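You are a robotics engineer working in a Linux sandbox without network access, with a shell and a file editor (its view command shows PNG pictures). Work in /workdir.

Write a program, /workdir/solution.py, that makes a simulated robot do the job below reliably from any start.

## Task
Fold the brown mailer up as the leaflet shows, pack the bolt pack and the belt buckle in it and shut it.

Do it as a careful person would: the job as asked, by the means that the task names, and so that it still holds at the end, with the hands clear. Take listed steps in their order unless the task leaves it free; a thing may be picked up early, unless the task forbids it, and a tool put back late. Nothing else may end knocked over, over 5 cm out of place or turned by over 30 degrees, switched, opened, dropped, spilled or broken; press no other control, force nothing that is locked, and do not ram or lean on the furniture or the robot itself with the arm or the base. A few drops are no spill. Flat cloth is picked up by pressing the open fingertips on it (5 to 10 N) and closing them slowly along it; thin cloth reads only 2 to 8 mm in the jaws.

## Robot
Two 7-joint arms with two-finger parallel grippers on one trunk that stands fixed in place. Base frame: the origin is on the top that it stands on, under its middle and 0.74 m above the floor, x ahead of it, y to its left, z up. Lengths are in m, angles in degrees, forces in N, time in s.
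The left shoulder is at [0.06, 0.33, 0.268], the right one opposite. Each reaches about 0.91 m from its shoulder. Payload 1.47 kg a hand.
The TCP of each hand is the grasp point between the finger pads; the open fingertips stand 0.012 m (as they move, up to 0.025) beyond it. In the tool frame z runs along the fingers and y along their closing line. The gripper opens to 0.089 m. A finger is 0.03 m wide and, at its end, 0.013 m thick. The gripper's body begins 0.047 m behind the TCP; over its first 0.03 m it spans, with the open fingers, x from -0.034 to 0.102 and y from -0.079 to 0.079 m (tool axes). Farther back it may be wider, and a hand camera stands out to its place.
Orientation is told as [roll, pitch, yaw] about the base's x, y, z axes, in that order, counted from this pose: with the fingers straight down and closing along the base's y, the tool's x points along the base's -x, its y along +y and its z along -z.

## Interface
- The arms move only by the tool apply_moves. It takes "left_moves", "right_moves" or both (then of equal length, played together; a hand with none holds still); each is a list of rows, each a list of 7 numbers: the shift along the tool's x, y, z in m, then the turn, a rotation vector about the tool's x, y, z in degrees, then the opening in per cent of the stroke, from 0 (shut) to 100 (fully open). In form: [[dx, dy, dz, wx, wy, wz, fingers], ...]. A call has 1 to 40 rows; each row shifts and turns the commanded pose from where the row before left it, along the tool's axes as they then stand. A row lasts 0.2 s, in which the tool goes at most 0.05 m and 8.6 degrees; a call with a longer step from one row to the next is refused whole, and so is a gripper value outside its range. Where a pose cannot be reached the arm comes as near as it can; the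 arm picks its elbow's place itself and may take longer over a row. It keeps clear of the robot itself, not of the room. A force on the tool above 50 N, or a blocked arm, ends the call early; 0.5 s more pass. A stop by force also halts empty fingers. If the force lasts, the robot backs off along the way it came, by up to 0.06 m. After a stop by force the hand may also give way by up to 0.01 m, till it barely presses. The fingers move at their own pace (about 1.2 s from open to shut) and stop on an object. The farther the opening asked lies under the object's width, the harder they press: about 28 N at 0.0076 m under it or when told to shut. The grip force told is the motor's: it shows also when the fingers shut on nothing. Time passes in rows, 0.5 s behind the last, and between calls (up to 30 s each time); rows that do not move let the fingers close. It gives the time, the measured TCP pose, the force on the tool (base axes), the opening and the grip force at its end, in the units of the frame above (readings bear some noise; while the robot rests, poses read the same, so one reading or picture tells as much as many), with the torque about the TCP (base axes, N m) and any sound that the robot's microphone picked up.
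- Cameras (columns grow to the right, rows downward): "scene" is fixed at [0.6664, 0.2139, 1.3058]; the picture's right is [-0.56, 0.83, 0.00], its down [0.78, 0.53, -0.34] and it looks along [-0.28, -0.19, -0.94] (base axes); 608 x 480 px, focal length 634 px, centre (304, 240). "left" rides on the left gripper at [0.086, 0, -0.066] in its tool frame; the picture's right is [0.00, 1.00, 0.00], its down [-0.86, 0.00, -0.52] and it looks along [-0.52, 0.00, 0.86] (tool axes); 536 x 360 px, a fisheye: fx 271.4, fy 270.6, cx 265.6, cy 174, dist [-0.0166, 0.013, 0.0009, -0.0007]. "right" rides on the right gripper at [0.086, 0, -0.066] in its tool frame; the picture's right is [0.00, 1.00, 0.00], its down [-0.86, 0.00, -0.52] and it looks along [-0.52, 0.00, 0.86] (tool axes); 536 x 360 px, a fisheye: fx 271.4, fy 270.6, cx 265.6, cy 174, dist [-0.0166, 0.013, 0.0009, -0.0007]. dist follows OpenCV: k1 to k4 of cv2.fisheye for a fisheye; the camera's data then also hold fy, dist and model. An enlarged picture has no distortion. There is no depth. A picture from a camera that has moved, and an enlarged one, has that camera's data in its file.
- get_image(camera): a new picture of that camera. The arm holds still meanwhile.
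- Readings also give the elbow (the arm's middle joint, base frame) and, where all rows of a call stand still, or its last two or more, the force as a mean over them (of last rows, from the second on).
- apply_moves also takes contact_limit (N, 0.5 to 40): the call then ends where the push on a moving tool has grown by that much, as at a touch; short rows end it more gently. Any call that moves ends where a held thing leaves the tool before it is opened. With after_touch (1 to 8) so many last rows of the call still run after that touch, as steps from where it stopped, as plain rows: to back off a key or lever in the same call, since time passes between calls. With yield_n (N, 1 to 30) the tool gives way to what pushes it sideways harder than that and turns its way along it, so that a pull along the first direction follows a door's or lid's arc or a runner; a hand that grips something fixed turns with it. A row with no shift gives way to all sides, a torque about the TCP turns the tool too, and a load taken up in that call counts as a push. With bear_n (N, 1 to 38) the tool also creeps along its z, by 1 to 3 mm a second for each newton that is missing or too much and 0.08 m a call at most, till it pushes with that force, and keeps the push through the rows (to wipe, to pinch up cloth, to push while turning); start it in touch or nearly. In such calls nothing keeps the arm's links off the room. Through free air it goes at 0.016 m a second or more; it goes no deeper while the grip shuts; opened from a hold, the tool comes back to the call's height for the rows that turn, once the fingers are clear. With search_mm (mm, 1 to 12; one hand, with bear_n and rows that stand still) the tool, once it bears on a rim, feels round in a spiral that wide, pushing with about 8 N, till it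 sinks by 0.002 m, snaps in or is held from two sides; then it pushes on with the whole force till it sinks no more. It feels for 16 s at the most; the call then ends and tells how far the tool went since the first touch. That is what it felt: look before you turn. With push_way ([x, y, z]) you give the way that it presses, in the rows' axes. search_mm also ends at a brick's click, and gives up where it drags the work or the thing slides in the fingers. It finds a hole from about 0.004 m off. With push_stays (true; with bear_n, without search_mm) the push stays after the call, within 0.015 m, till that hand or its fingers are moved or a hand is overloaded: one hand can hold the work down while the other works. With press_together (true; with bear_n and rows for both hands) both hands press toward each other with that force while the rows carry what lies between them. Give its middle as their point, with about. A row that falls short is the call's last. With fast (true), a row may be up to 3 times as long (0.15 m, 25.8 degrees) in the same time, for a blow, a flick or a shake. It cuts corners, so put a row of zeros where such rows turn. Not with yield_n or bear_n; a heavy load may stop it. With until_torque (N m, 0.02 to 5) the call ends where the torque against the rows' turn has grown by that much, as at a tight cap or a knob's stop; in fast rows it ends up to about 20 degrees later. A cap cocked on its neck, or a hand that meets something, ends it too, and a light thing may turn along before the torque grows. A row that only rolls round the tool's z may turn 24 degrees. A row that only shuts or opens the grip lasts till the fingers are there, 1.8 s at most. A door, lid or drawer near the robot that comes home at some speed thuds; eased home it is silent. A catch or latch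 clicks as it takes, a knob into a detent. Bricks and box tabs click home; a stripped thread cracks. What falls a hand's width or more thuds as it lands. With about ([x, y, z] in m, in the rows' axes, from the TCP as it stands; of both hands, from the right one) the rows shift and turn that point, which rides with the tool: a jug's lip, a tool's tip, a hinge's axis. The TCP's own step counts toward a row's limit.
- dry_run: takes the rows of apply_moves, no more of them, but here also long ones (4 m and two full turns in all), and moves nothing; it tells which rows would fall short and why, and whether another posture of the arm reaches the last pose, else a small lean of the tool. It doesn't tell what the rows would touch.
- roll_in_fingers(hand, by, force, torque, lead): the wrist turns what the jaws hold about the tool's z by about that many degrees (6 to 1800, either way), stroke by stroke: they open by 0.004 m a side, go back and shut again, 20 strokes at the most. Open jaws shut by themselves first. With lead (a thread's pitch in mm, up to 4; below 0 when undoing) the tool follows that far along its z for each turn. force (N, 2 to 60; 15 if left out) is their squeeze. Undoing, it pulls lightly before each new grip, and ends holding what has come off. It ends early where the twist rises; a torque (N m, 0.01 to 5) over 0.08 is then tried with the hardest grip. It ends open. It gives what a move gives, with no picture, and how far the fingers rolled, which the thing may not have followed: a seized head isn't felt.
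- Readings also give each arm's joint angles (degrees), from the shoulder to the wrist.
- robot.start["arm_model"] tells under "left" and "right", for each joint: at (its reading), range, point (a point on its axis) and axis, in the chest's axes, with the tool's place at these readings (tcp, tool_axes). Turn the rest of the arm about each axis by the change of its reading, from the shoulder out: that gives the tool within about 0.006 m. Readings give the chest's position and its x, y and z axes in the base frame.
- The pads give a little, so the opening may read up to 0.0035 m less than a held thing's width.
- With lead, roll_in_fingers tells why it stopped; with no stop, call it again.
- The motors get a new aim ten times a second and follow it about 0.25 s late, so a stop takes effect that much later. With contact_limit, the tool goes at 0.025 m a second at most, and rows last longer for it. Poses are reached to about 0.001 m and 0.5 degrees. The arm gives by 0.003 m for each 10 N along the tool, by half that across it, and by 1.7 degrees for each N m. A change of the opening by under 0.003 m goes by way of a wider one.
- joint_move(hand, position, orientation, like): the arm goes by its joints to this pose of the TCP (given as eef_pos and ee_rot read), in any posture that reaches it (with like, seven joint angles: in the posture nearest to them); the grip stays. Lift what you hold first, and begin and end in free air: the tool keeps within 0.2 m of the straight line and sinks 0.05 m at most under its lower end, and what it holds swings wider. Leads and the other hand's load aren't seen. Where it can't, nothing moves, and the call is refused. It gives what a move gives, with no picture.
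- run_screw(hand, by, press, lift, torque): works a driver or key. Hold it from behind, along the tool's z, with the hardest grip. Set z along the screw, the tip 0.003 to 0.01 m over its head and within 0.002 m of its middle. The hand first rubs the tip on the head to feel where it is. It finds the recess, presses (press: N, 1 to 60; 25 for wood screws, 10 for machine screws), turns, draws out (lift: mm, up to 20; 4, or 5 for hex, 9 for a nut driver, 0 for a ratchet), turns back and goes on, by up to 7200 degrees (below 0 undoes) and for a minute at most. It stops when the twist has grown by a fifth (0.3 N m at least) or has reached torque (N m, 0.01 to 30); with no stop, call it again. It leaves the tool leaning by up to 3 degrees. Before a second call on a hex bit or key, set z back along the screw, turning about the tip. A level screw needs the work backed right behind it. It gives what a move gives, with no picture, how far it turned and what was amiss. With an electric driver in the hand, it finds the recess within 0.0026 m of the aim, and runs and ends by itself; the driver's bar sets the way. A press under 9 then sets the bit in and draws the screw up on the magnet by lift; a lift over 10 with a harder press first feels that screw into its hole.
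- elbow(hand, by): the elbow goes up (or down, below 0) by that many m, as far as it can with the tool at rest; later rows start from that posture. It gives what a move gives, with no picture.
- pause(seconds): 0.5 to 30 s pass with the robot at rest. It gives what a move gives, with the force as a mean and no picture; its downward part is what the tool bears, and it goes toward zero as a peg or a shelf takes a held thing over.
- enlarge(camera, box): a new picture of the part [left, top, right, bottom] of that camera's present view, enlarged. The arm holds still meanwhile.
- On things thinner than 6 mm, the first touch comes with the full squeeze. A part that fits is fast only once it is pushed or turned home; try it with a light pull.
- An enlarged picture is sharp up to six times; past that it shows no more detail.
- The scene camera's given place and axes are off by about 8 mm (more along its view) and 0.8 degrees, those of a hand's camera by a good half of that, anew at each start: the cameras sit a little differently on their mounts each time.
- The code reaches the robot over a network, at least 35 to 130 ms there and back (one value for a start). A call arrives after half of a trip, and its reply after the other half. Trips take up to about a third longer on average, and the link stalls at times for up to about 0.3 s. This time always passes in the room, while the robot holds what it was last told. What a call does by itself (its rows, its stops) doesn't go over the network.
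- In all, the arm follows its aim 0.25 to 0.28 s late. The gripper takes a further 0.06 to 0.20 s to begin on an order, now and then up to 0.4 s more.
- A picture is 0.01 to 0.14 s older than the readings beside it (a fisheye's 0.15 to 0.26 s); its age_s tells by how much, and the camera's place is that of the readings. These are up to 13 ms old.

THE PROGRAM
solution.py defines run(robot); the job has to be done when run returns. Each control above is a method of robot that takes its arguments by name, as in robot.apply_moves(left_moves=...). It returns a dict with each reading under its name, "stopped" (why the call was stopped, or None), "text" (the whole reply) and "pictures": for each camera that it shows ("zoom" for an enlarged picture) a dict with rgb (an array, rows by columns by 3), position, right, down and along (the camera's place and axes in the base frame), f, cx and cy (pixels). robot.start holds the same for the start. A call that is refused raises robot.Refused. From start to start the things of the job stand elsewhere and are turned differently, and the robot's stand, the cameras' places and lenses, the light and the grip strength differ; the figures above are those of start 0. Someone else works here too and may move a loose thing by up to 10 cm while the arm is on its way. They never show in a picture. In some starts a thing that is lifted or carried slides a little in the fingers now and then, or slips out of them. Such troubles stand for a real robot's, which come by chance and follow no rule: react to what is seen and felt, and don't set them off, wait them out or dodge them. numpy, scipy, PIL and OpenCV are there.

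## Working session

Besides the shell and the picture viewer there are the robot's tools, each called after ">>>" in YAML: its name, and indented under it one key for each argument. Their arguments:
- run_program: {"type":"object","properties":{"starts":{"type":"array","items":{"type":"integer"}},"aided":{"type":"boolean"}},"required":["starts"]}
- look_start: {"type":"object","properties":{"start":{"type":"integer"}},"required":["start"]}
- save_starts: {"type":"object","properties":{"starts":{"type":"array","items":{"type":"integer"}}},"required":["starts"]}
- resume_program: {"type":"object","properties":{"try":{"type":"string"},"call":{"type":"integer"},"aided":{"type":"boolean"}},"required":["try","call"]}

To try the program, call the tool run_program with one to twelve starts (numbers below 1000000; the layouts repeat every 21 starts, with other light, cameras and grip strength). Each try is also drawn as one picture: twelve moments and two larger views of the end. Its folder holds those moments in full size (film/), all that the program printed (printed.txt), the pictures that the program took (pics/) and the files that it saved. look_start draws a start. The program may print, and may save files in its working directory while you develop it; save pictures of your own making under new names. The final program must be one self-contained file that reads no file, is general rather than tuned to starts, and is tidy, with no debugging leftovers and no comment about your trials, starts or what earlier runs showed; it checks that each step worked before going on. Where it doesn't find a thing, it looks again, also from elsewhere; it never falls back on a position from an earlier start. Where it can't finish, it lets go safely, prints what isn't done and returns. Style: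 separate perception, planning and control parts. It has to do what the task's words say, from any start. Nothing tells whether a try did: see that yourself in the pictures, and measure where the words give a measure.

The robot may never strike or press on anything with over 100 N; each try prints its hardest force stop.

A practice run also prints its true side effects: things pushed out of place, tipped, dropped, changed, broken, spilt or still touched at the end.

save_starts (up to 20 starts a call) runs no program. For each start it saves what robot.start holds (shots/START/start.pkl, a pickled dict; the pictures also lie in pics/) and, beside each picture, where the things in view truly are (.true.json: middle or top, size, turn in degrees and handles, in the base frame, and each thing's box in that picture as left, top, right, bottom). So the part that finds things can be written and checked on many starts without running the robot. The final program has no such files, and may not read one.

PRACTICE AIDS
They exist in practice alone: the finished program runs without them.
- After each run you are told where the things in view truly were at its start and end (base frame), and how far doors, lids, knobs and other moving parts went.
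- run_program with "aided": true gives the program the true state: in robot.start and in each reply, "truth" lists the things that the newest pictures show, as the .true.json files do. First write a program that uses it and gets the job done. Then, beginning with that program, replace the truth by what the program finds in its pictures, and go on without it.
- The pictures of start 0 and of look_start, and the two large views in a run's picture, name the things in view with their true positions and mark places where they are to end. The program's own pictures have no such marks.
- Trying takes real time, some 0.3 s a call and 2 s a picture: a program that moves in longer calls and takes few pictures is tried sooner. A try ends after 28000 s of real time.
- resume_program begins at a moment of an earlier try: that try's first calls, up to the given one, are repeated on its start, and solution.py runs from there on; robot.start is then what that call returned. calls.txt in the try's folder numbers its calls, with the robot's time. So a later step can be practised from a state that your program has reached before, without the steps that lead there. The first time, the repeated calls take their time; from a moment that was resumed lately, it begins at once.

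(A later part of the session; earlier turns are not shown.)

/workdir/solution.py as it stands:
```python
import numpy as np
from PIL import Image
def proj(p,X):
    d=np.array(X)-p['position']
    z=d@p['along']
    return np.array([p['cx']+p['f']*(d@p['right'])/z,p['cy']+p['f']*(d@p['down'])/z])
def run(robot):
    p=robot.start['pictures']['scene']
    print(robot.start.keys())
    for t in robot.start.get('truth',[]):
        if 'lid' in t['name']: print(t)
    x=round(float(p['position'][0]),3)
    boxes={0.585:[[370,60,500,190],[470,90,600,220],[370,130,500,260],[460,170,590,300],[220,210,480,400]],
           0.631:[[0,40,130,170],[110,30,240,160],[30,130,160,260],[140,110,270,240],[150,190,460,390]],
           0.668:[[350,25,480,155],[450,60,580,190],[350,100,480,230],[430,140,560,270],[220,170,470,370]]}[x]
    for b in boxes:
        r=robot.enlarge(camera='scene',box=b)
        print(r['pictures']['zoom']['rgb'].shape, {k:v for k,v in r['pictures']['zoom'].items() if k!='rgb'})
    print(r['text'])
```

View /workdir/pics/leaf1.png

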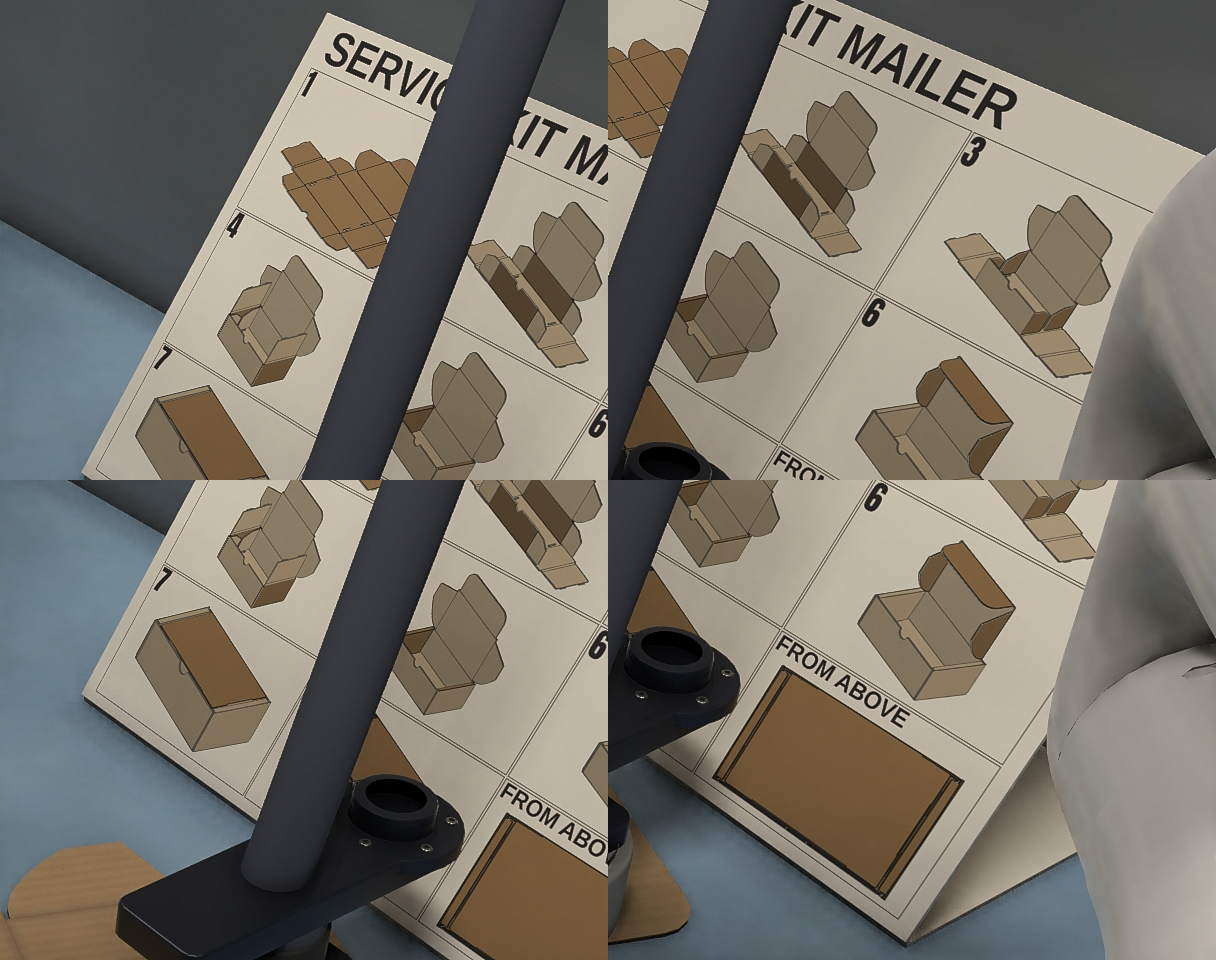

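View /workdir/pics/leaf11.png

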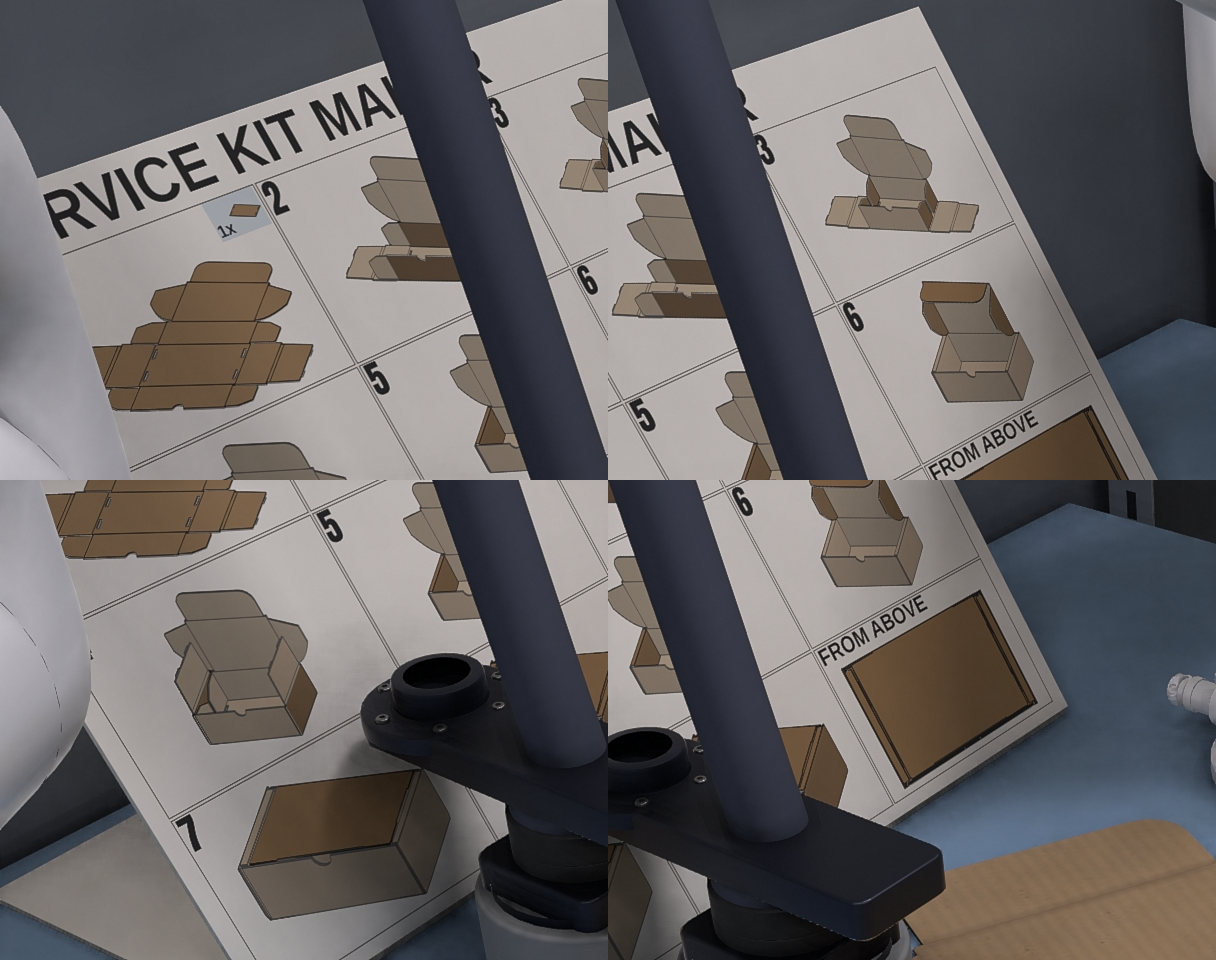

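```bash
cd /workdir; python3 -c "
from PIL import Image
W=Image.new('RGB',(608*2,480))
W.paste(Image.open('runs/002_start11/pics/005_zoom.png'),(0,0))
W.paste(Image.open('runs/002_start1/pics/005_zoom.png'),(608,0))
W.save('pics/a.png')
"
python3 -c "
import json,numpy as np
seen={}
for i in range(20):
  for c in ['scene','left','right']:
    t=json.load(open(f'shots/{i}/pics/000_{c}.true.json'))['things']
    m=[x for x in t if x['name']=='brown mailer']
    if not m: continue
    m=m[0]; 
    fw=[x for x in t if x['name']=='brown mailer right inner wall']
    yaw=np.radians(m['yaw'])
    u=np.array([np.cos(yaw),np.sin(yaw)]); v=np.array([-u[1],u[0]])
    for x in t:
        if 'pivot' in x:
            f=lambda p: [(np.array(p[:2])-m['centre'][:2])@u,(np.array(p[:2])-m['centre'][:2])@v]
            seen.setdefault(x['name'],[]).append(f(x['pivot'])+f(x['centre'])+(f(x['handles'][0]) if 'handles' in x else [0,0])+x['shut_open'])
for k,v in sorted(seen.items()): print(k,len(v),np.round(np.mean(v,0)*1000,1))
"
```

```text
brown mailer back wall 30 [2.00e-01 5.66e+01 3.00e-01 8.83e+01 0.00e+00 0.00e+00 9.00e+04 0.00e+00]
brown mailer front wall 48 [-1.00e-01 -5.65e+01 -2.00e-01 -8.78e+01  0.00e+00  0.00e+00  9.00e+04
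  0.00e+00]
brown mailer left back ear 24 [-8.960e+01  8.920e+01 -1.144e+02  8.720e+01 -1.342e+02  8.340e+01
  9.000e+04  0.000e+00]
brown mailer left front ear 39 [-9.000e+01 -8.840e+01 -1.151e+02 -8.620e+01 -1.344e+02 -8.230e+01
  9.000e+04  0.000e+00]
brown mailer left inner wall 36 [-1.630e+02  4.000e-01 -1.942e+02  5.000e-01 -2.175e+02  6.000e-01
  9.000e+04  0.000e+00]
brown mailer left outer wall 36 [-9.330e+01  2.000e-01 -1.249e+02  3.000e-01  0.000e+00  0.000e+00
  9.000e+04  0.000e+00]
brown mailer left wall top 36 [-1.562e+02  6.000e-01 -1.600e+02  4.000e-01  0.000e+00  0.000e+00
  9.000e+04  0.000e+00]
brown mailer lid 3 [1.000e+00 1.194e+02 1.800e+00 1.744e+02 0.000e+00 0.000e+00 9.000e+04
 0.000e+00]
brown mailer right back ear 30 [9.010e+01 8.860e+01 1.152e+02 8.650e+01 1.348e+02 8.240e+01 9.000e+04
 0.000e+00]
brown mailer right front ear 51 [ 9.000e+01 -8.890e+01  1.149e+02 -8.680e+01  1.345e+02 -8.300e+01
  9.000e+04  0.000e+00]
brown mailer right inner wall 33 [ 1.633e+02 -3.000e-01  1.944e+02 -2.000e-01  2.175e+02 -4.000e-01
  9.000e+04  0.000e+00]
brown mailer right lid wing 15 [8.270e+01 1.727e+02 1.060e+02 1.748e+02 1.287e+02 1.859e+02 9.000e+04
 0.000e+00]
brown mailer right outer wall 39 [ 9.350e+01 -2.000e-01  1.251e+02 -1.000e-01  0.000e+00  0.000e+00
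  9.000e+04  0.000e+00]
brown mailer right wall top 39 [ 1.563e+02 -1.000e-01  1.600e+02 -2.000e-01  0.000e+00  0.000e+00
  9.000e+04  0.000e+00]
```

View /workdir/pics/a.png

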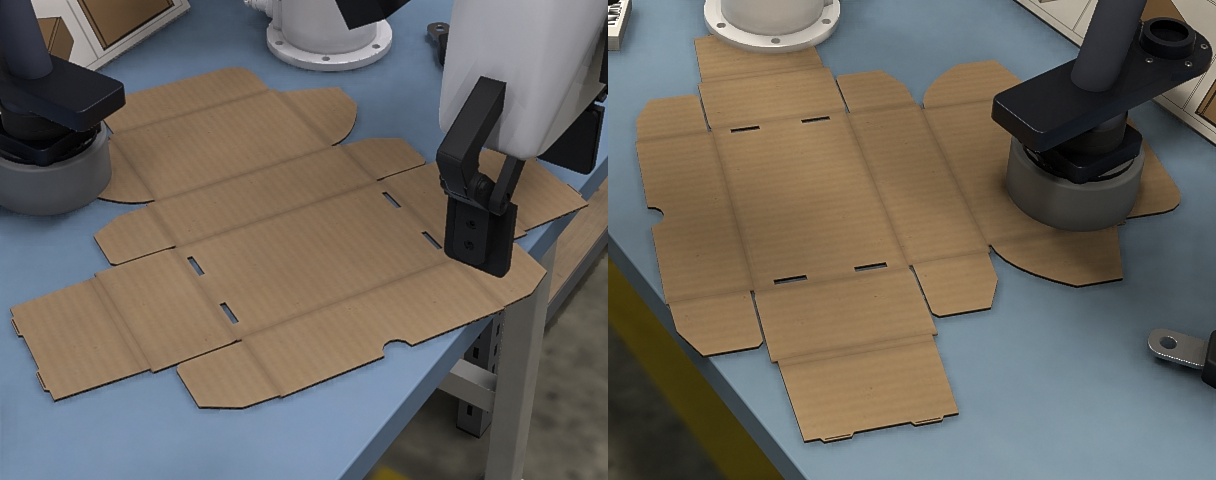

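View /workdir/runs/002_start11/film.png

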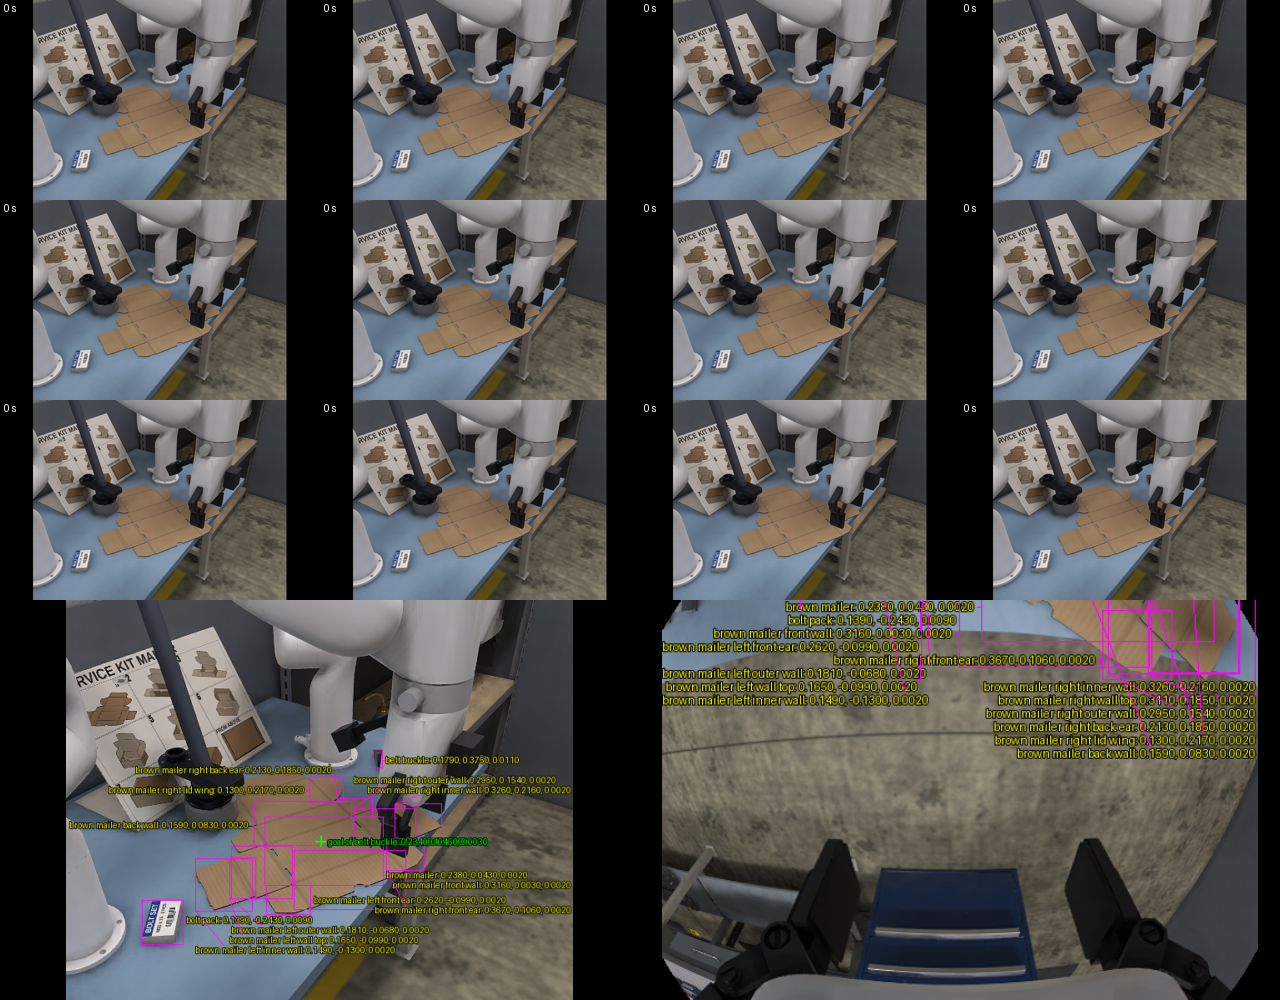

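```bash
cd /workdir; python3 -c "
import pkgutil
print(sorted(m.name for m in pkgutil.iter_modules() if 'site-packages' in str(m.module_finder.path) or 'dist-packages' in str(m.module_finder.path)))"; which gcc g++ cc clang; python3 -c "
from PIL import Image
print(Image.open('runs/002_start11/film/00_0s.png').size)"
```

```text
['OpenGL', 'PIL', 'absl', 'etils', 'fsspec', 'glfw', 'importlib_resources', 'mujoco', 'numpy', 'scipy', 'typing_extensions', 'zipp']
(640, 400)which: no gcc in (/usr/local/sbin:/usr/local/bin:/usr/sbin:/usr/bin:/sbin:/bin)
which: no g++ in (/usr/local/sbin:/usr/local/bin:/usr/sbin:/usr/bin:/sbin:/bin)
which: no cc in (/usr/local/sbin:/usr/local/bin:/usr/sbin:/usr/bin:/sbin:/bin)
which: no clang in (/usr/local/sbin:/usr/local/bin:/usr/sbin:/usr/bin:/sbin:/bin)
```

```bash
cd /workdir; mkdir -p dev; cat > dev/lib.py <<'EOF'
import numpy as np, time, pickle
from scipy.spatial.transform import Rotation as Rot
np.set_printoptions(precision=4, suppress=True, linewidth=200)
R0=np.diag([-1.,1.,-1.])
def rot(ax,deg):
    v={'x':(1,0,0),'y':(0,1,0),'z':(0,0,1)}[ax] if isinstance(ax,str) else ax
    v=np.array(v,float); return Rot.from_rotvec(v/np.linalg.norm(v)*np.radians(deg)).as_matrix()
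def R_of(rpy): return Rot.from_euler('xyz',rpy,degrees=True).as_matrix()@R0
def rpy_of(R): return Rot.from_matrix(R@R0).as_euler('xyz',degrees=True)
def tip_len(w):
    s=(w/2-0.009)/0.055
    return 0.012+0.055*(np.sqrt(1-s*s)-0.7644)
class Bot:
    def __init__(s,robot):
        s.robot=robot; s.r=robot.start; s.cmd={}; s.g={}
        for h in('left','right'):
            s.cmd[h]=s.pose(h); s.g[h]=min(100.,max(0.,s.r[h+'_gripper_width']/0.0889*100))
            if s.g[h]<3: s.g[h]=0.
    def pose(s,h): return np.array(s.r[h+'_eef_pos'],float),R_of(s.r[h+'_ee_rot'])
    def force(s,h): return np.array(s.r[h+'_ft_force'],float)
    def expand(s,h,wps,step,turn):
        p,R=s.cmd[h]; g=s.g[h]; ns=[]
        for (q,Q,gg) in wps:
            a=np.degrees(np.linalg.norm(Rot.from_matrix(R.T@Q).as_rotvec()))
            ns.append(max(1,int(np.ceil(max(np.linalg.norm(q-p)/step,a/turn)-1e-6)))); p,R=q,Q
        return ns
    def move(s,left=None,right=None,step=0.04,turn=8,**kw):
        W={h:[(np.array(w[0],float),w[1],w[2] if len(w)>2 else None) for w in wp] for h,wp in(('left',left),('right',right)) if wp}
        ns=np.max([s.expand(h,w,step,turn) for h,w in W.items()],axis=0)
        P={}
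        for h,wps in W.items():
            p,R=s.cmd[h]; g=s.g[h]; out=[]
            for n,(q,Q,gg) in zip(ns,wps):
                rv=Rot.from_matrix(R.T@Q).as_rotvec()
                if gg is not None: g=gg
                for i in range(1,n+1): out.append((p+(q-p)*i/n,R@Rot.from_rotvec(rv*i/n).as_matrix(),g))
                p,R=q,Q
            P[h]=out
        N=int(sum(ns))
        for k in range(0,N,40):
            a={}
            for h in P:
                p,R=s.cmd[h]; rows=[]
                for q,Q,g in P[h][k:k+40]:
                    rows.append([*map(float,R.T@(q-p)),*map(float,np.degrees(Rot.from_matrix(R.T@Q).as_rotvec())),float(g)]); p,R=q,Q
                a[h+'_moves']=rows; s.cmd[h]=(p,R); s.g[h]=g
            s.r=s.robot.apply_moves(**a,**kw)
            if s.r['stopped'] or 'bear_n' in kw:
                for h in P: s.cmd[h]=s.pose(h)
            if s.r['stopped']: break
        return s.r
    def show(s,tag,hs=('left','right')):
        for h in hs:
            p,R=s.pose(h)
            print(tag,h[0],'t%.1f'%s.r['t'],p,np.array(s.r[h+'_ee_rot']),'err',np.round((p-s.cmd[h][0])*1000,1),'F',s.force(h),'w',s.r[h+'_gripper_width'],s.r['stopped'] or '')
    def log(s,*a):
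        open('log.txt','a').write(' '.join(str(x) for x in a)+'\n')
def proj(p,X):
    d=np.array(X)-p['position']; z=d@p['along']
    return np.array([p['cx']+p['f']*(d@p['right'])/z,p['cy']+p['f']*(d@p['down'])/z])
def zoom(robot,X,rad,cam=None):
    p=cam or robot.start['pictures']['scene']
    c=proj(p,X); h=rad*p['f']/np.linalg.norm(np.array(X)-p['position']); w=h*608/480
    c=np.clip(c,[w,h],[608-w,480-h])
    return robot.enlarge(camera='scene',box=[int(c[0]-w),int(c[1]-h),int(c[0]+w),int(c[1]+h)])
EOF
cat > dev/e1.py <<'EOF'
def run(robot):
    b=Bot(robot)
    P=np.array([0.26,-0.25,0.06])
    t0=time.time()
    r=b.move(right=[(P+[0.05,0,0.1],R0,100),(P,R0,100)])
    print(r['text'], list(r['pictures'].keys()), time.time()-t0)
    b.show('a',['right'])
    zoom(robot,P+[0,0,0.06],0.12)
    r=b.move(right=[(P-[0,0,0.06],R0,100)],contact_limit=2,step=0.005)
    print(r['text'])
    b.show('open touch',['right'])
    b.move(right=[(P,R0,100),(P,R0,0)])
    b.show('b',['right'])
    zoom(robot,P+[0,0,0.06],0.12)
    for ax,a in [('x',0),('x',10),('x',20),('x',30),('x',45),('x',55),('y',-10),('y',-20),('y',-30),('y',-45),('y',20),('y',40)]:
        R=rot(ax,a)@R0
        z=0.025*np.cos(np.radians(a))+0.02*np.sin(np.radians(abs(a)))+0.008
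        b.move(right=[(P,R,0),([P[0],P[1],z],R,0)])
        b.move(right=[([P[0],P[1],z-0.03],R,0)],contact_limit=1.5,step=0.002)
        b.show(f'{ax}{a}',['right'])
        if a in(45,-45): zoom(robot,P+[0,0,0.0],0.1)
        b.move(right=[(P,R,0)])
    print(time.time()-t0)
EOF
cat dev/lib.py dev/e1.py > solution.py; python3 -c "import mujoco; print(mujoco.__version__)"
```

```text
3.10.0
```

>>> run_program:
  starts: [11]

```text
start 11: the program ran to its end; ended at 62 s after 43 calls; force stops 0; side effects: switch leaflet was pushed out of place; picture: runs/003_start11/film.png
truly, at the start (base frame, m): brown mailer middle [0.238, 0.043, 0.002], turned 63.0 degrees; bolt pack middle [0.139, -0.243, 0.009], turned 129.0 degrees; brown mailer inside top [0.234, 0.045, 0.003], turned 63.0 degrees; belt buckle middle [0.179, 0.375, 0.011], turned -35.0 degrees; brown mailer front wall middle [0.316, 0.003, 0.002], turned to 0.0 degrees (shut 90.0, open 0.0); brown mailer left front ear middle [0.262, -0.099, 0.002], turned to -0.0 degrees (shut 90.0, open 0.0); brown mailer right inner wall middle [0.326, 0.216, 0.002], turned to 0.0 degrees (shut 90.0, open 0.0); brown mailer right wall top middle [0.311, 0.185, 0.002], turned to 0.0 degrees (shut 90.0, open 0.0); brown mailer right front ear middle [0.367, 0.106, 0.002], turned to -0.0 degrees (shut 90.0, open 0.0); brown mailer right outer wall middle [0.295, 0.154, 0.002], turned to -0.0 degrees (shut 90.0, open 0.0); brown mailer right back ear middle [0.213, 0.185, 0.002], turned to 0.0 degrees (shut 90.0, open 0.0); brown mailer left outer wall middle [0.181, -0.068, 0.002], turned to -0.0 degrees (shut 90.0, open 0.0); brown mailer left wall top middle [0.165, -0.099, 0.002], turned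 to 0.0 degrees (shut 90.0, open 0.0); brown mailer left inner wall middle [0.149, -0.13, 0.002], turned to 0.0 degrees (shut 90.0, open 0.0); brown mailer right lid wing middle [0.13, 0.217, 0.002], turned to 0.0 degrees (shut 90.0, open 0.0); brown mailer back wall middle [0.159, 0.083, 0.002], turned to -0.0 degrees (shut 90.0, open 0.0)
truly, at the end (base frame, m): brown mailer middle [0.238, 0.043, 0.002], turned 63.0 degrees; bolt pack middle [0.139, -0.243, 0.009], turned 129.0 degrees; brown mailer inside top [0.234, 0.045, 0.003], turned 63.0 degrees; belt buckle middle [0.179, 0.375, 0.011], turned -35.0 degrees; brown mailer left front ear middle [0.262, -0.099, 0.002], turned to -0.0 degrees (shut 90.0, open 0.0); brown mailer left inner wall middle [0.149, -0.13, 0.002], turned to 0.0 degrees (shut 90.0, open 0.0); memory key middle [0.28, -0.419, 0.014], turned 82.0 degrees; switch slider middle [0.205, -0.419, 0.017], turned 102.0 degrees; brown mailer left wall top middle [0.165, -0.099, 0.002], turned to 0.0 degrees (shut 90.0, open 0.0); brown mailer left outer wall middle [0.181, -0.068, 0.002], turned to -0.0 degrees (shut 90.0, open 0.0); relay middle [0.135, -0.42, 0.008], turned 90.0 degrees; memory key middle [0.28, -0.477, 0.014], turned 86.0 degrees; switch slider middle [0.205, -0.477, 0.017], turned 96.0 degrees; fan key middle [0.135, -0.477, 0.014], turned 74.0 degrees; brown mailer front wall middle [0.316, 0.003, 0.002], turned to 0.0 degrees (shut 90.0, open 0.0); brown mailer left back ear middle [0.108, -0.02, 0.002], turned to 0.0 degrees (shut 90.0, open 0.0)
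truly, parts that move: brown mailer front wall turns from 90 (shut) to 0 (open) degrees: 0 at the start, 0 to 0 on the way, 0 at the end; brown mailer left front ear turns from 90 (shut) to 0 (open) degrees: -0 at the start, -0 to -0 on the way, -0 at the end; brown mailer right inner wall turns from 90 (shut) to 0 (open) degrees: 0 at the start, 0 to 0 on the way, 0 at the end; brown mailer right wall top turns from 90 (shut) to 0 (open) degrees: 0 at the start, 0 to 0 on the way, 0 at the end; brown mailer right front ear turns from 90 (shut) to 0 (open) degrees: -0 at the start, -0 to -0 on the way, -0 at the end; brown mailer right outer wall turns from 90 (shut) to 0 (open) degrees: -0 at the start, -0 to -0 on the way, -0 at the end; brown mailer right back ear turns from 90 (shut) to 0 (open) degrees: 0 at the start, 0 to 0 on the way, 0 at the end; brown mailer left outer wall turns from 90 (shut) to 0 (open) degrees: -0 at the start, -0 to -0 on the way, -0 at the end
 line, as far along as the tool got
x10 r t16.1 [ 0.2607 -0.2501  0.0253] [9.9 0.1 0. ] err [0. 0. 0.] F [-0.4  0.1  1. ] w 0.0002 stopped in row 7 (right hand): the force on the tool changed by as much as was asked; the commanded pose now lies on the row's line, as far along as the tool got
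x20 r t20.3 [ 0.2593 -0.2498  0.0254] [19.9  0.1  0. ] err [0. 0. 0.] F [0.6 0.  0.7] w 0.0002 stopped in row 8 (right hand): the force on the tool changed by as much as was asked; the commanded pose now lies on the row's line, as far along as the tool got
x30 r t24.7 [ 0.2602 -0.2503  0.025 ] [30.   0.1  0. ] err [0. 0. 0.] F [ 0.6 -0.4  0.3] w 0.0002 stopped in row 9 (right hand): the force on the tool changed by as much as was asked; the commanded pose now lies on the row's line, as far along as the tool got
x45 r t29.4 [ 0.2601 -0.2505  0.0234] [45.3 -0.3 -0.1] err [0. 0. 0.] F [ 1.  -0.7  0.4] w 0.0002 stopped in row 10 (right hand): the force on the tool changed by as much as was asked; the commanded pose now lies on the row's line, as far along as the tool got
x55 r t33.9 [ 0.2576 -0.251   0.0229] [54.3  0.7  0.1] err [0. 0. 0.] F [-1.4 -1.7  3.3] w 0.0002 stopped in row 10 (right hand): the force on the tool changed by as much as was asked; the commanded pose now lies on the row's line, as far along as the tool got
y-10 r t39.3 [ 0.259  -0.2316  0.0348] [35.2 -4.1 -1. ] err [-1.  18.4 28.7] F [-0.1 -0.4  0. ] w 0.0002 
y-20 r t42.8 [ 0.2622 -0.2638  0.075 ] [34.2 -5.2 -1.6] err [0. 0. 0.] F [ 0.8  0.5 -0.9] w 0.0002 stopped in row 1 (right hand): the arm was blocked (forearm on something outside); the commanded pose is now the measured one
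y-30 r t45.2 [ 0.2596 -0.2659  0.0716] [33.5 -4.6 -1.3] err [0. 0. 0.] F [ 1.  -0.2 -1.1] w 0.0002 stopped in row 1 (right hand): the arm was blocked (forearm on something outside); the commanded pose is now the measured one
y-45 r t48.4 [ 0.2565 -0.2676  0.0682] [32.6 -3.8 -1.1] err [0. 0. 0.] F [-0.3  0.8 -0.2] w 0.0002 stopped in row 1 (right hand): the arm was blocked (forearm on something outside); the commanded pose is now the measured one
y20 r t55.3 [ 0.2232 -0.2478  0.0348] [52.1 47.3 44.7] err [-36.8   2.2  26.5] F [-0.6 -0.9 -0.8] w 0.0002 
y40 r t60.5 [ 0.2314 -0.2524  0.0427] [75.3 56.3 73.9] err [0. 0. 0.] F [-0.1 -0.6  0.4] w 0.0002 stopped in row 11 (right hand): the force on the tool changed by as much as was asked; the commanded pose now lies on the row's line, as far along as the tool got
95.96282839775085
```

```bash
cd /workdir; head -c 3300 runs/003_start11/printed.txt | cut -c1-400; ls runs/003_start11/pics | grep png | tr '\n' ' '; cat > dev/mont.py <<'EOF'
import sys,glob
from PIL import Image,ImageDraw
def mont(fs,out,cols=3,scale=1.0):
    ims=[Image.open(f).convert('RGB') for f in fs]
    w=int(max(i.size[0] for i in ims)*scale); h=int(max(i.size[1] for i in ims)*scale)
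    W=Image.new('RGB',(w*min(cols,len(ims)),h*((len(ims)+cols-1)//cols)))
    for k,(im,f) in enumerate(zip(ims,fs)):
        im=im.resize((int(im.size[0]*scale),int(im.size[1]*scale)),Image.LANCZOS)
        ImageDraw.Draw(im).text((3,3),f.split('/')[-1][:-4],fill=(255,255,0))
        W.paste(im,(w*(k%cols),h*(k//cols)))
    W.save(out)
if __name__=='__main__':
    cols=int(sys.argv[1]); sc=float(sys.argv[2]); mont(sys.argv[3:],'/workdir/pics/a.png',cols,sc)
EOF
python3 dev/mont.py 3 0.8 runs/003_start11/pics/*zoom.png runs/003_start11/film/0[5-7]*.png
```

```text
t: 2.5
left_eef_pos: [0.3821, 0.2613, 0.3006]
left_ee_rot: [0.1, 0.0, 0.0]
left_ft_force: [0.0, 0.2, -0.2]
left_wrist_torque: [-0.01, -0.04, 0.0]
left_gripper_width: 0.0886
left_grasp_force: 0.0
left_joint angles: [48.5, -34.2, -27.9, 131.8, -15.6, 79.5, -152.3]
left_elbow: [-0.0056, 0.442, 0.536]
right_eef_pos: [0.2597, -0.2506, 0.0609]
right_ee_rot: [0.0, 0.0, 0.0]
right_ft_force: [0.6, 0.8, 0.9]
right_wrist_torque: [0.01, -0.03, -0.03]
right_gripper_width: 0.0888
right_grasp_force: 0.1
right_joint angles: [24.4, -35.3, -4.2, 178.9, -4.1, 36.5, -155.7]
right_elbow: [-0.0572, -0.3854, 0.5361]
right joints allow a turn about the tool's z of: [150.0, -60.0]
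chest position: [-0.0001, -0.0002, 0.268]
chest axes: [[1.0, 0.0, 0.0], [0.0, 1.0, 0.0], [0.0, 0.0, 1.0]] [] 3.0151941776275635
a r t2.5 [ 0.2597 -0.2506  0.0609] [0. 0. 0.] err [-0.3 -0.6  0.9] F [0.6 0.8 0.9] w 0.0888 
t: 5.4
left_eef_pos: [0.3821, 0.2613, 0.3006]
left_ee_rot: [0.1, 0.0, 0.0]
left_ft_force: [0.1, 0.0, 0.7]
left_wrist_torque: [-0.01, 0.0, -0.01]
left_gripper_width: 0.0886
left_grasp_force: 0.1
left_joint angles: [48.5, -34.2, -27.9, 131.8, -15.6, 79.5, -152.3]
left_elbow: [-0.0056, 0.442, 0.536]
right_eef_pos: [0.2598, -0.2502, 0.0124]
right_ee_rot: [0.0, 0.0, 0.0]
right_ft_force: [-0.7, 0.5, 1.4]
right_wrist_torque: [-0.1, 0.01, 0.02]
right_gripper_width: 0.0888
right_grasp_force: 0.0
right_joint angles: [24.8, -17.1, -5.0, 179.9, -4.9, 17.2, -155.3]
right_elbow: [0.029, -0.3509, 0.5624]
right joints allow a turn about the tool's z of: [140.0, -60.0]
chest position: [-0.0001, -0.0002, 0.268]
chest axes: [[1.0, 0.0, 0.0], [0.0, 1.0, 0.0], [0.0, 0.0, 1.0]]
stopped in row 11 (right hand): the force on the tool changed by as much as was asked; the commanded pose now lies on the row's line, as far along as the tool got
open touch r t5.4 [ 0.2598 -0.2502  0.0124] [0. 0. 0.] err [0. 0. 0.] F [-0.7  0.5  1.4] w 0.0888 stopped in row 11 (right hand): the force on the tool changed by as much as was asked; the commanded pose now lies on the row's line, as far along as the tool got
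b r t8.2 [ 0.2606 -0.2497  0.0591] [ 0.1 -0.1  0. ] err [ 0.6  0.3 -0.9] F [ 0.5  0.  -0.1] w 0.0002 
x0 r t11.1 [ 0.2602 -0.2497  0.0243] [ 0.  -0.1  0. ] err [0. 0. 0.] F [-0.2  0.8  0. ] w 0.0002 stopped in row 7 (right hand): the force on the tool changed by as much as was asked; the commanded pose now lies on the row's line, as far along as the tool got
x10 r t16.1 [ 0.2607 -0.2501  0.0253] [9.9 0.1 0. ] err [0. 0. 0.] F [-0.4  0.1  1. ] w 0.0002 stopped in row 7 (right hand): the force on the tool changed by as much as was asked; the commanded pose now lies on the row's line, as far along as the tool got
x20 r t20.3 [ 0.2593 -0.2498  0.0254] [19.9  0.1  0. ] err [0. 0. 0.] F [0.6 0.  0.7] w 0.0002 stopped in row 8 (right hand): the force on the tool changed by as much as was asked; the commanded pose now lies on the row's line, as far along as the tool got
x30 r t24.7 [ 0.2602 -0.2503  0.025 ] [30.   0.1  0. ] err [0. 0. 0.] F [ 0.6 -0.4  0.3] w 0.0002 stopped in row 9 (right hand): the force on the tool changed by as much as was asked; the commanded pose now lies on the row's line, as far along as the tool got
x45 r t29.4 [ 0.2601 -0.2505  0.0234] [45.3 -0.3 -0.1] err [0. 0. 0.] F [ 1.  -0.7  0.4]
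000_left.png 000_right.png 000_scene.png 002_zoom.png 006_zoom.png 025_zoom.png 044_zoom.png 
```

View /workdir/pics/a.png

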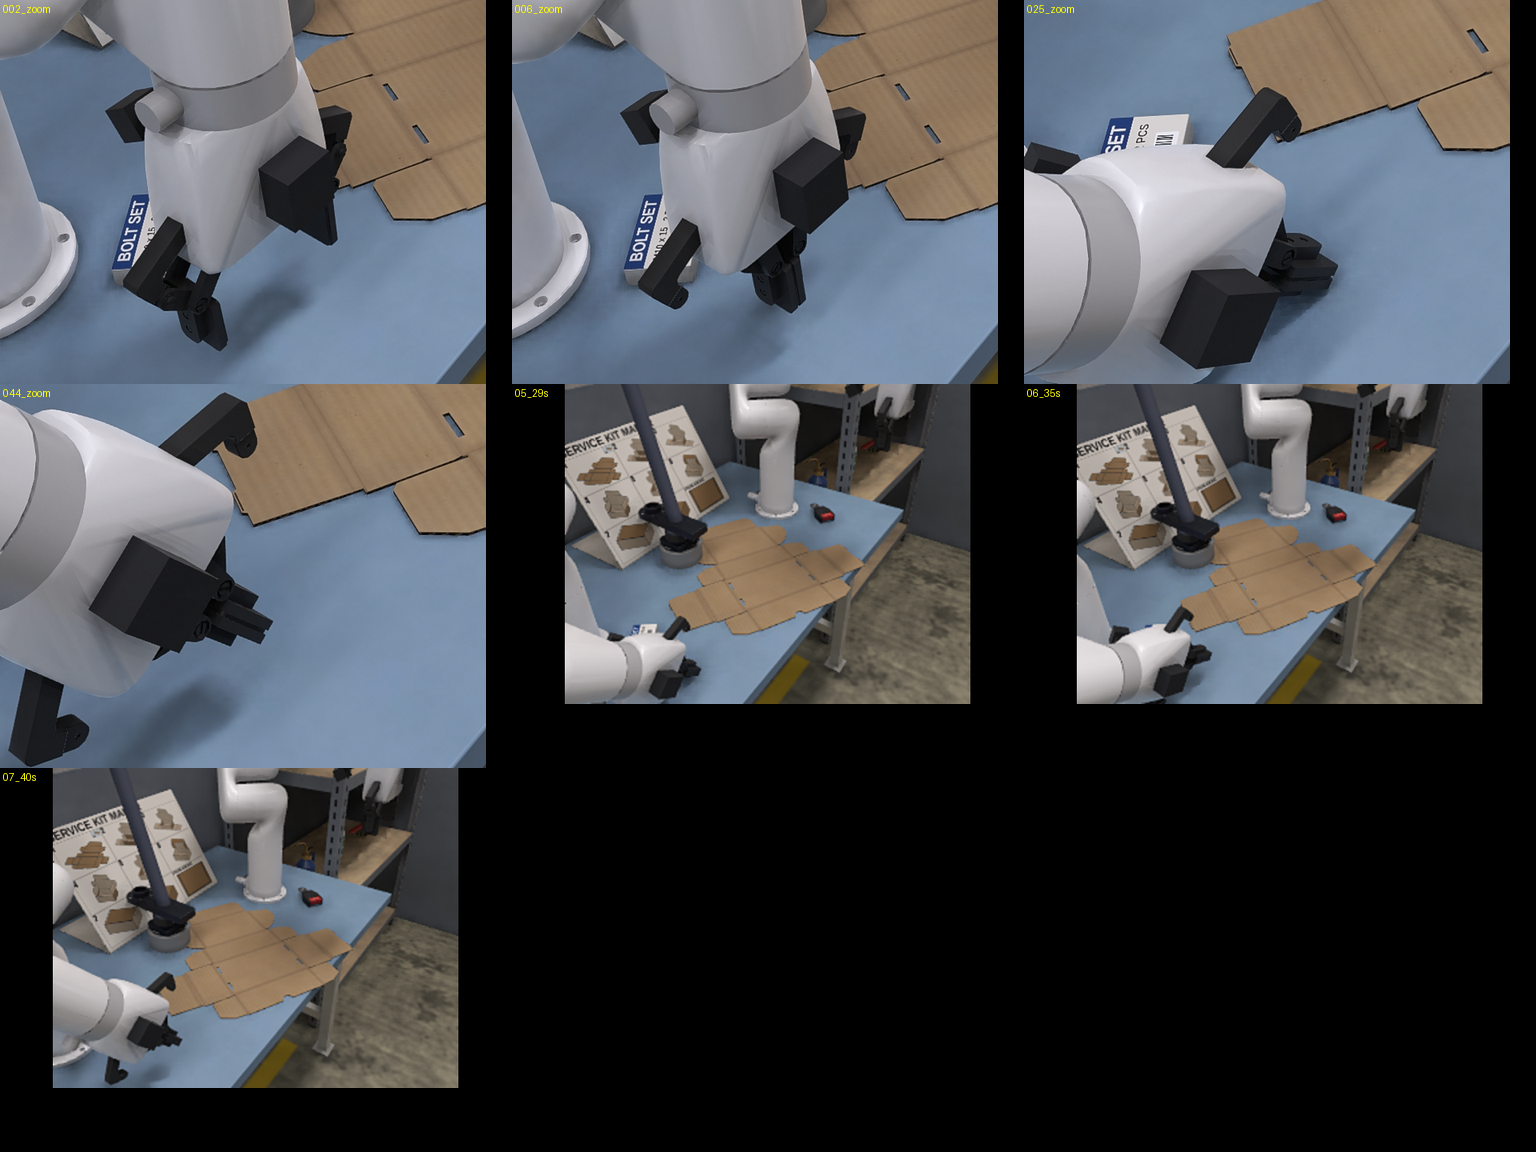

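```bash
cd /workdir; cat >> dev/lib.py <<'EOF'
LOG=open('log.txt','w')
_print=print
def print(*a):
    _print(*a,file=LOG,flush=True)
def truth(r,name):
    for t in r.get('truth',[]):
        if t['name']==name: return t
SHORT=lambda n:''.join(w[0] for w in n.replace('brown mailer ','').split())
def angles(r):
    m=truth(r,'brown mailer')
    return (f"M{m['centre']} y{m['yaw']} t{m['tilt']} " if m else '')+' '.join(f"{SHORT(t['name'])}={t['now']:.0f}" for t in sorted(r.get('truth',[]),key=lambda t:t['name']) if 'now' in t)
class Frame:
    def __init__(s,x,y,yaw): s.o=np.array([x,y,0.]); s.R=rot('z',yaw); s.yaw=yaw
    def p(s,u,v,z): return s.o+s.R@np.array([u,v,z])
def hand(z,y):
    z=np.array(z,float); z/=np.linalg.norm(z); y=np.array(y,float); y-=z*(y@z); y/=np.linalg.norm(y)
    return np.stack([np.cross(y,z),y,z],1)
def at(P,R,off=(0,0,0.0245),g=None): return (np.array(P,float)-R@np.array(off),R,g)
EOF
cat > dev/e2.py <<'EOF'
def run(robot):
    b=Bot(robot)
    m=truth(b.r,'brown mailer'); M=Frame(*m['centre'][:2],m['yaw'])
    # drag with the left hand, open fingers along u
    R=M.R@hand((0,0,-1),(1,0,0))
    T=(0,0,0.012)
    b.move(left=[at(M.p(0,0,0.15),R,T,100),at(M.p(0,0,0.012),R,T,100)])
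    b.move(left=[at(M.p(0,0,-0.005),R,T,100)],contact_limit=6,step=0.002); b.show('touch',['left'])
    z=b.pose('left')[0][2]-0.012-0.0005
    M2=Frame(0.27,0.0,90); R2=M2.R@hand((0,0,-1),(1,0,0))
    b.move(left=[at(M2.p(0,0,z),R2,T,100)],step=0.008,turn=3); b.show('drag',['left'])
    b.move(left=[at(M2.p(0,0,0.05),R2,T,0)])
    r=zoom(robot,M2.p(0,0,0),0.2); print(angles(r))
    m=truth(r,'brown mailer'); M=Frame(*m['centre'][:2],m['yaw'])
    Rp=M.R@hand((-0.35,0,-1),(1,0,0))
    Rw=M.R@hand((0,0,-1),(1,0,0))
    b.move(left=[at(M.p(0.05,0,0.03),Rp,g=0),at(M.p(0.05,0,0.012),Rp)],right=[at(M.p(-0.245,0,0.1),Rw,g=0),at(M.p(-0.245,0,0.01),Rw)])
    b.move(left=[at(M.p(0.05,0,-0.005),Rp)],contact_limit=15,step=0.002); b.show('pin')
    print(b.r['left_joint angles'],b.r['right_joint angles'])
    E=(0,0.008,0.0245)
    b.move(right=[at(M.p(-0.235,0,-0.005),Rw,E)],contact_limit=1.5,step=0.001); b.show('table')
    z=b.pose('right')[0][2]-0.0245+0.0006
    b.move(right=[at(M.p(-0.235,0,z),Rw,E)])
    b.move(right=[at(M.p(-0.21,0,z),Rw,E)],contact_limit=3,step=0.001); b.show('edge')
    p=M.R.T@(b.pose('right')[0]+Rw@np.array(E)-M.o); print('edge at',p)
    L=-p[0]-0.0933-0.0003
    for a in(2,5,10,20,30,45,60):
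        t=np.radians(a)
        b.move(right=[at(M.p(-0.0933-L*np.cos(t)*(1-0.0005*a),0,z+L*np.sin(t)*0.9),Rw,E)],step=0.004); b.show(f'a{a}',['right']); print(angles(b.r))
        if a in(10,30,60): r=zoom(robot,M.p(-0.1,0,0.04),0.13); print(angles(r))
    p,R=b.cmd['right']
    b.move(right=[(p+M.R@[-0.06,0,0],R)],step=0.01); print(angles(b.r))
    r=robot.pause(seconds=3); print(angles(r))
    r=zoom(robot,M.p(-0.1,0,0.04),0.13); print(angles(r))
EOF
cat dev/lib.py dev/e2.py > solution.py; cat > dev/last.sh <<'EOF'
#!/bin/bash
ls -dt /workdir/runs/* | head -1
EOF
chmod +x dev/last.sh; sed -i "s/s.r\['stopped'\] or '')/(s.r['stopped'] or '')[:75])/" dev/lib.py; cat dev/lib.py dev/e2.py > solution.py
```

```text
(no output)
```

>>> run_program:
  starts: [11]
  aided: true

```text
start 11: the program ran to its end; ended at 40 s after 23 calls; force stops 0; side effects: none; picture: runs/004_start11/film.png
truly, at the start (base frame, m): brown mailer middle [0.238, 0.043, 0.002], turned 63.0 degrees; bolt pack middle [0.139, -0.243, 0.009], turned 129.0 degrees; brown mailer inside top [0.234, 0.045, 0.003], turned 63.0 degrees; belt buckle middle [0.179, 0.375, 0.011], turned -35.0 degrees; brown mailer front wall middle [0.316, 0.003, 0.002], turned to 0.0 degrees (shut 90.0, open 0.0); brown mailer left front ear middle [0.262, -0.099, 0.002], turned to -0.0 degrees (shut 90.0, open 0.0); brown mailer right inner wall middle [0.326, 0.216, 0.002], turned to 0.0 degrees (shut 90.0, open 0.0); brown mailer right wall top middle [0.311, 0.185, 0.002], turned to 0.0 degrees (shut 90.0, open 0.0); brown mailer right front ear middle [0.367, 0.106, 0.002], turned to -0.0 degrees (shut 90.0, open 0.0); brown mailer right outer wall middle [0.295, 0.154, 0.002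], turned to -0.0 degrees (shut 90.0, open 0.0); brown mailer right back ear middle [0.213, 0.185, 0.002], turned to 0.0 degrees (shut 90.0, open 0.0); brown mailer left outer wall middle [0.181, -0.068, 0.002], turned to -0.0 degrees (shut 90.0, open 0.0); brown mailer left wall top middle [0.165, -0.099, 0.002], turned to 0.0 degrees (shut 90.0, open 0.0); brown mailer left inner wall middle [0.149, -0.13, 0.002], turned to 0.0 degrees (shut 90.0, open 0.0); brown mailer right lid wing middle [0.13, 0.217, 0.002], turned to 0.0 degrees (shut 90.0, open 0.0); brown mailer back wall middle [0.159, 0.083, 0.002], turned to -0.0 degrees (shut 90.0, open 0.0)
truly, at the end (base frame, m): brown mailer middle [0.248, 0.027, 0.002], turned 67.0 degrees; bolt pack middle [0.139, -0.243, 0.009], turned 129.0 degrees; brown mailer inside top [0.245, 0.029, 0.003], turned 67.0 degrees; belt buckle middle [0.179, 0.375, 0.011], turned -35.0 degrees; brown mailer right outer wall middle [0.297, 0.143, 0.002], turned to 0.0 degrees (shut 90.0, open 0.0); brown mailer right wall top middle [0.31, 0.175, 0.002], turned to 0.0 degrees (shut 90.0, open 0.0); brown mailer right front ear middle [0.373, 0.1, 0.002], turned to 0.0 degrees (shut 90.0, open 0.0); brown mailer front wall middle [0.329, -0.007, 0.002], turned to 0.0 degrees (shut 90.0, open 0.0); brown mailer right back ear middle [0.213, 0.167, 0.002], turned to 0.0 degrees (shut 90.0, open 0.0); brown mailer back wall middle [0.167, 0.061, 0.002], turned to -0.0 degrees (shut 90.0, open 0.0); brown mailer right inner wall middle [0.323, 0.206, 0.002], turned to -0.0 degrees (shut 90.0, open 0.0); brown mailer right lid wing middle [0.128, 0.192, 0.002], turned to 0.0 degrees (shut 90.0, open 0.0); brown mailer left outer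 wall middle [0.2, -0.088, 0.002], turned to 0.0 degrees (shut 90.0, open 0.0); brown mailer lid middle [0.087, 0.095, 0.002], turned to 0.0 degrees (shut 90.0, open 0.0); brown mailer left front ear middle [0.284, -0.112, 0.002], turned to 0.0 degrees (shut 90.0, open 0.0); brown mailer left back ear middle [0.124, -0.045, 0.002], turned to 0.0 degrees (shut 90.0, open 0.0)
truly, parts that move: brown mailer front wall turns from 90 (shut) to 0 (open) degrees: 0 at the start, 0 to 0 on the way, 0 at the end; brown mailer left front ear turns from 90 (shut) to 0 (open) degrees: -0 at the start, -0 to -0 on the way, 0 at the end; brown mailer right inner wall turns from 90 (shut) to 0 (open) degrees: 0 at the start, 0 to 0 on the way, -0 at the end; brown mailer right wall top turns from 90 (shut) to 0 (open) degrees: 0 at the start, 0 to 0 on the way, 0 at the end; brown mailer right front ear turns from 90 (shut) to 0 (open) degrees: -0 at the start, -0 to -0 on the way, 0 at the end; brown mailer right outer wall turns from 90 (shut) to 0 (open) degrees: -0 at the start, -0 to -0 on the way, 0 at the end; brown mailer right back ear turns from 90 (shut) to 0 (open) degrees: 0 at the start, 0 to 0 on the way, 0 at the end; brown mailer left outer wall turns from 90 (shut) to 0 (open) degrees: -0 at the start, -0 to -0 on the way, 0 at the end
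```

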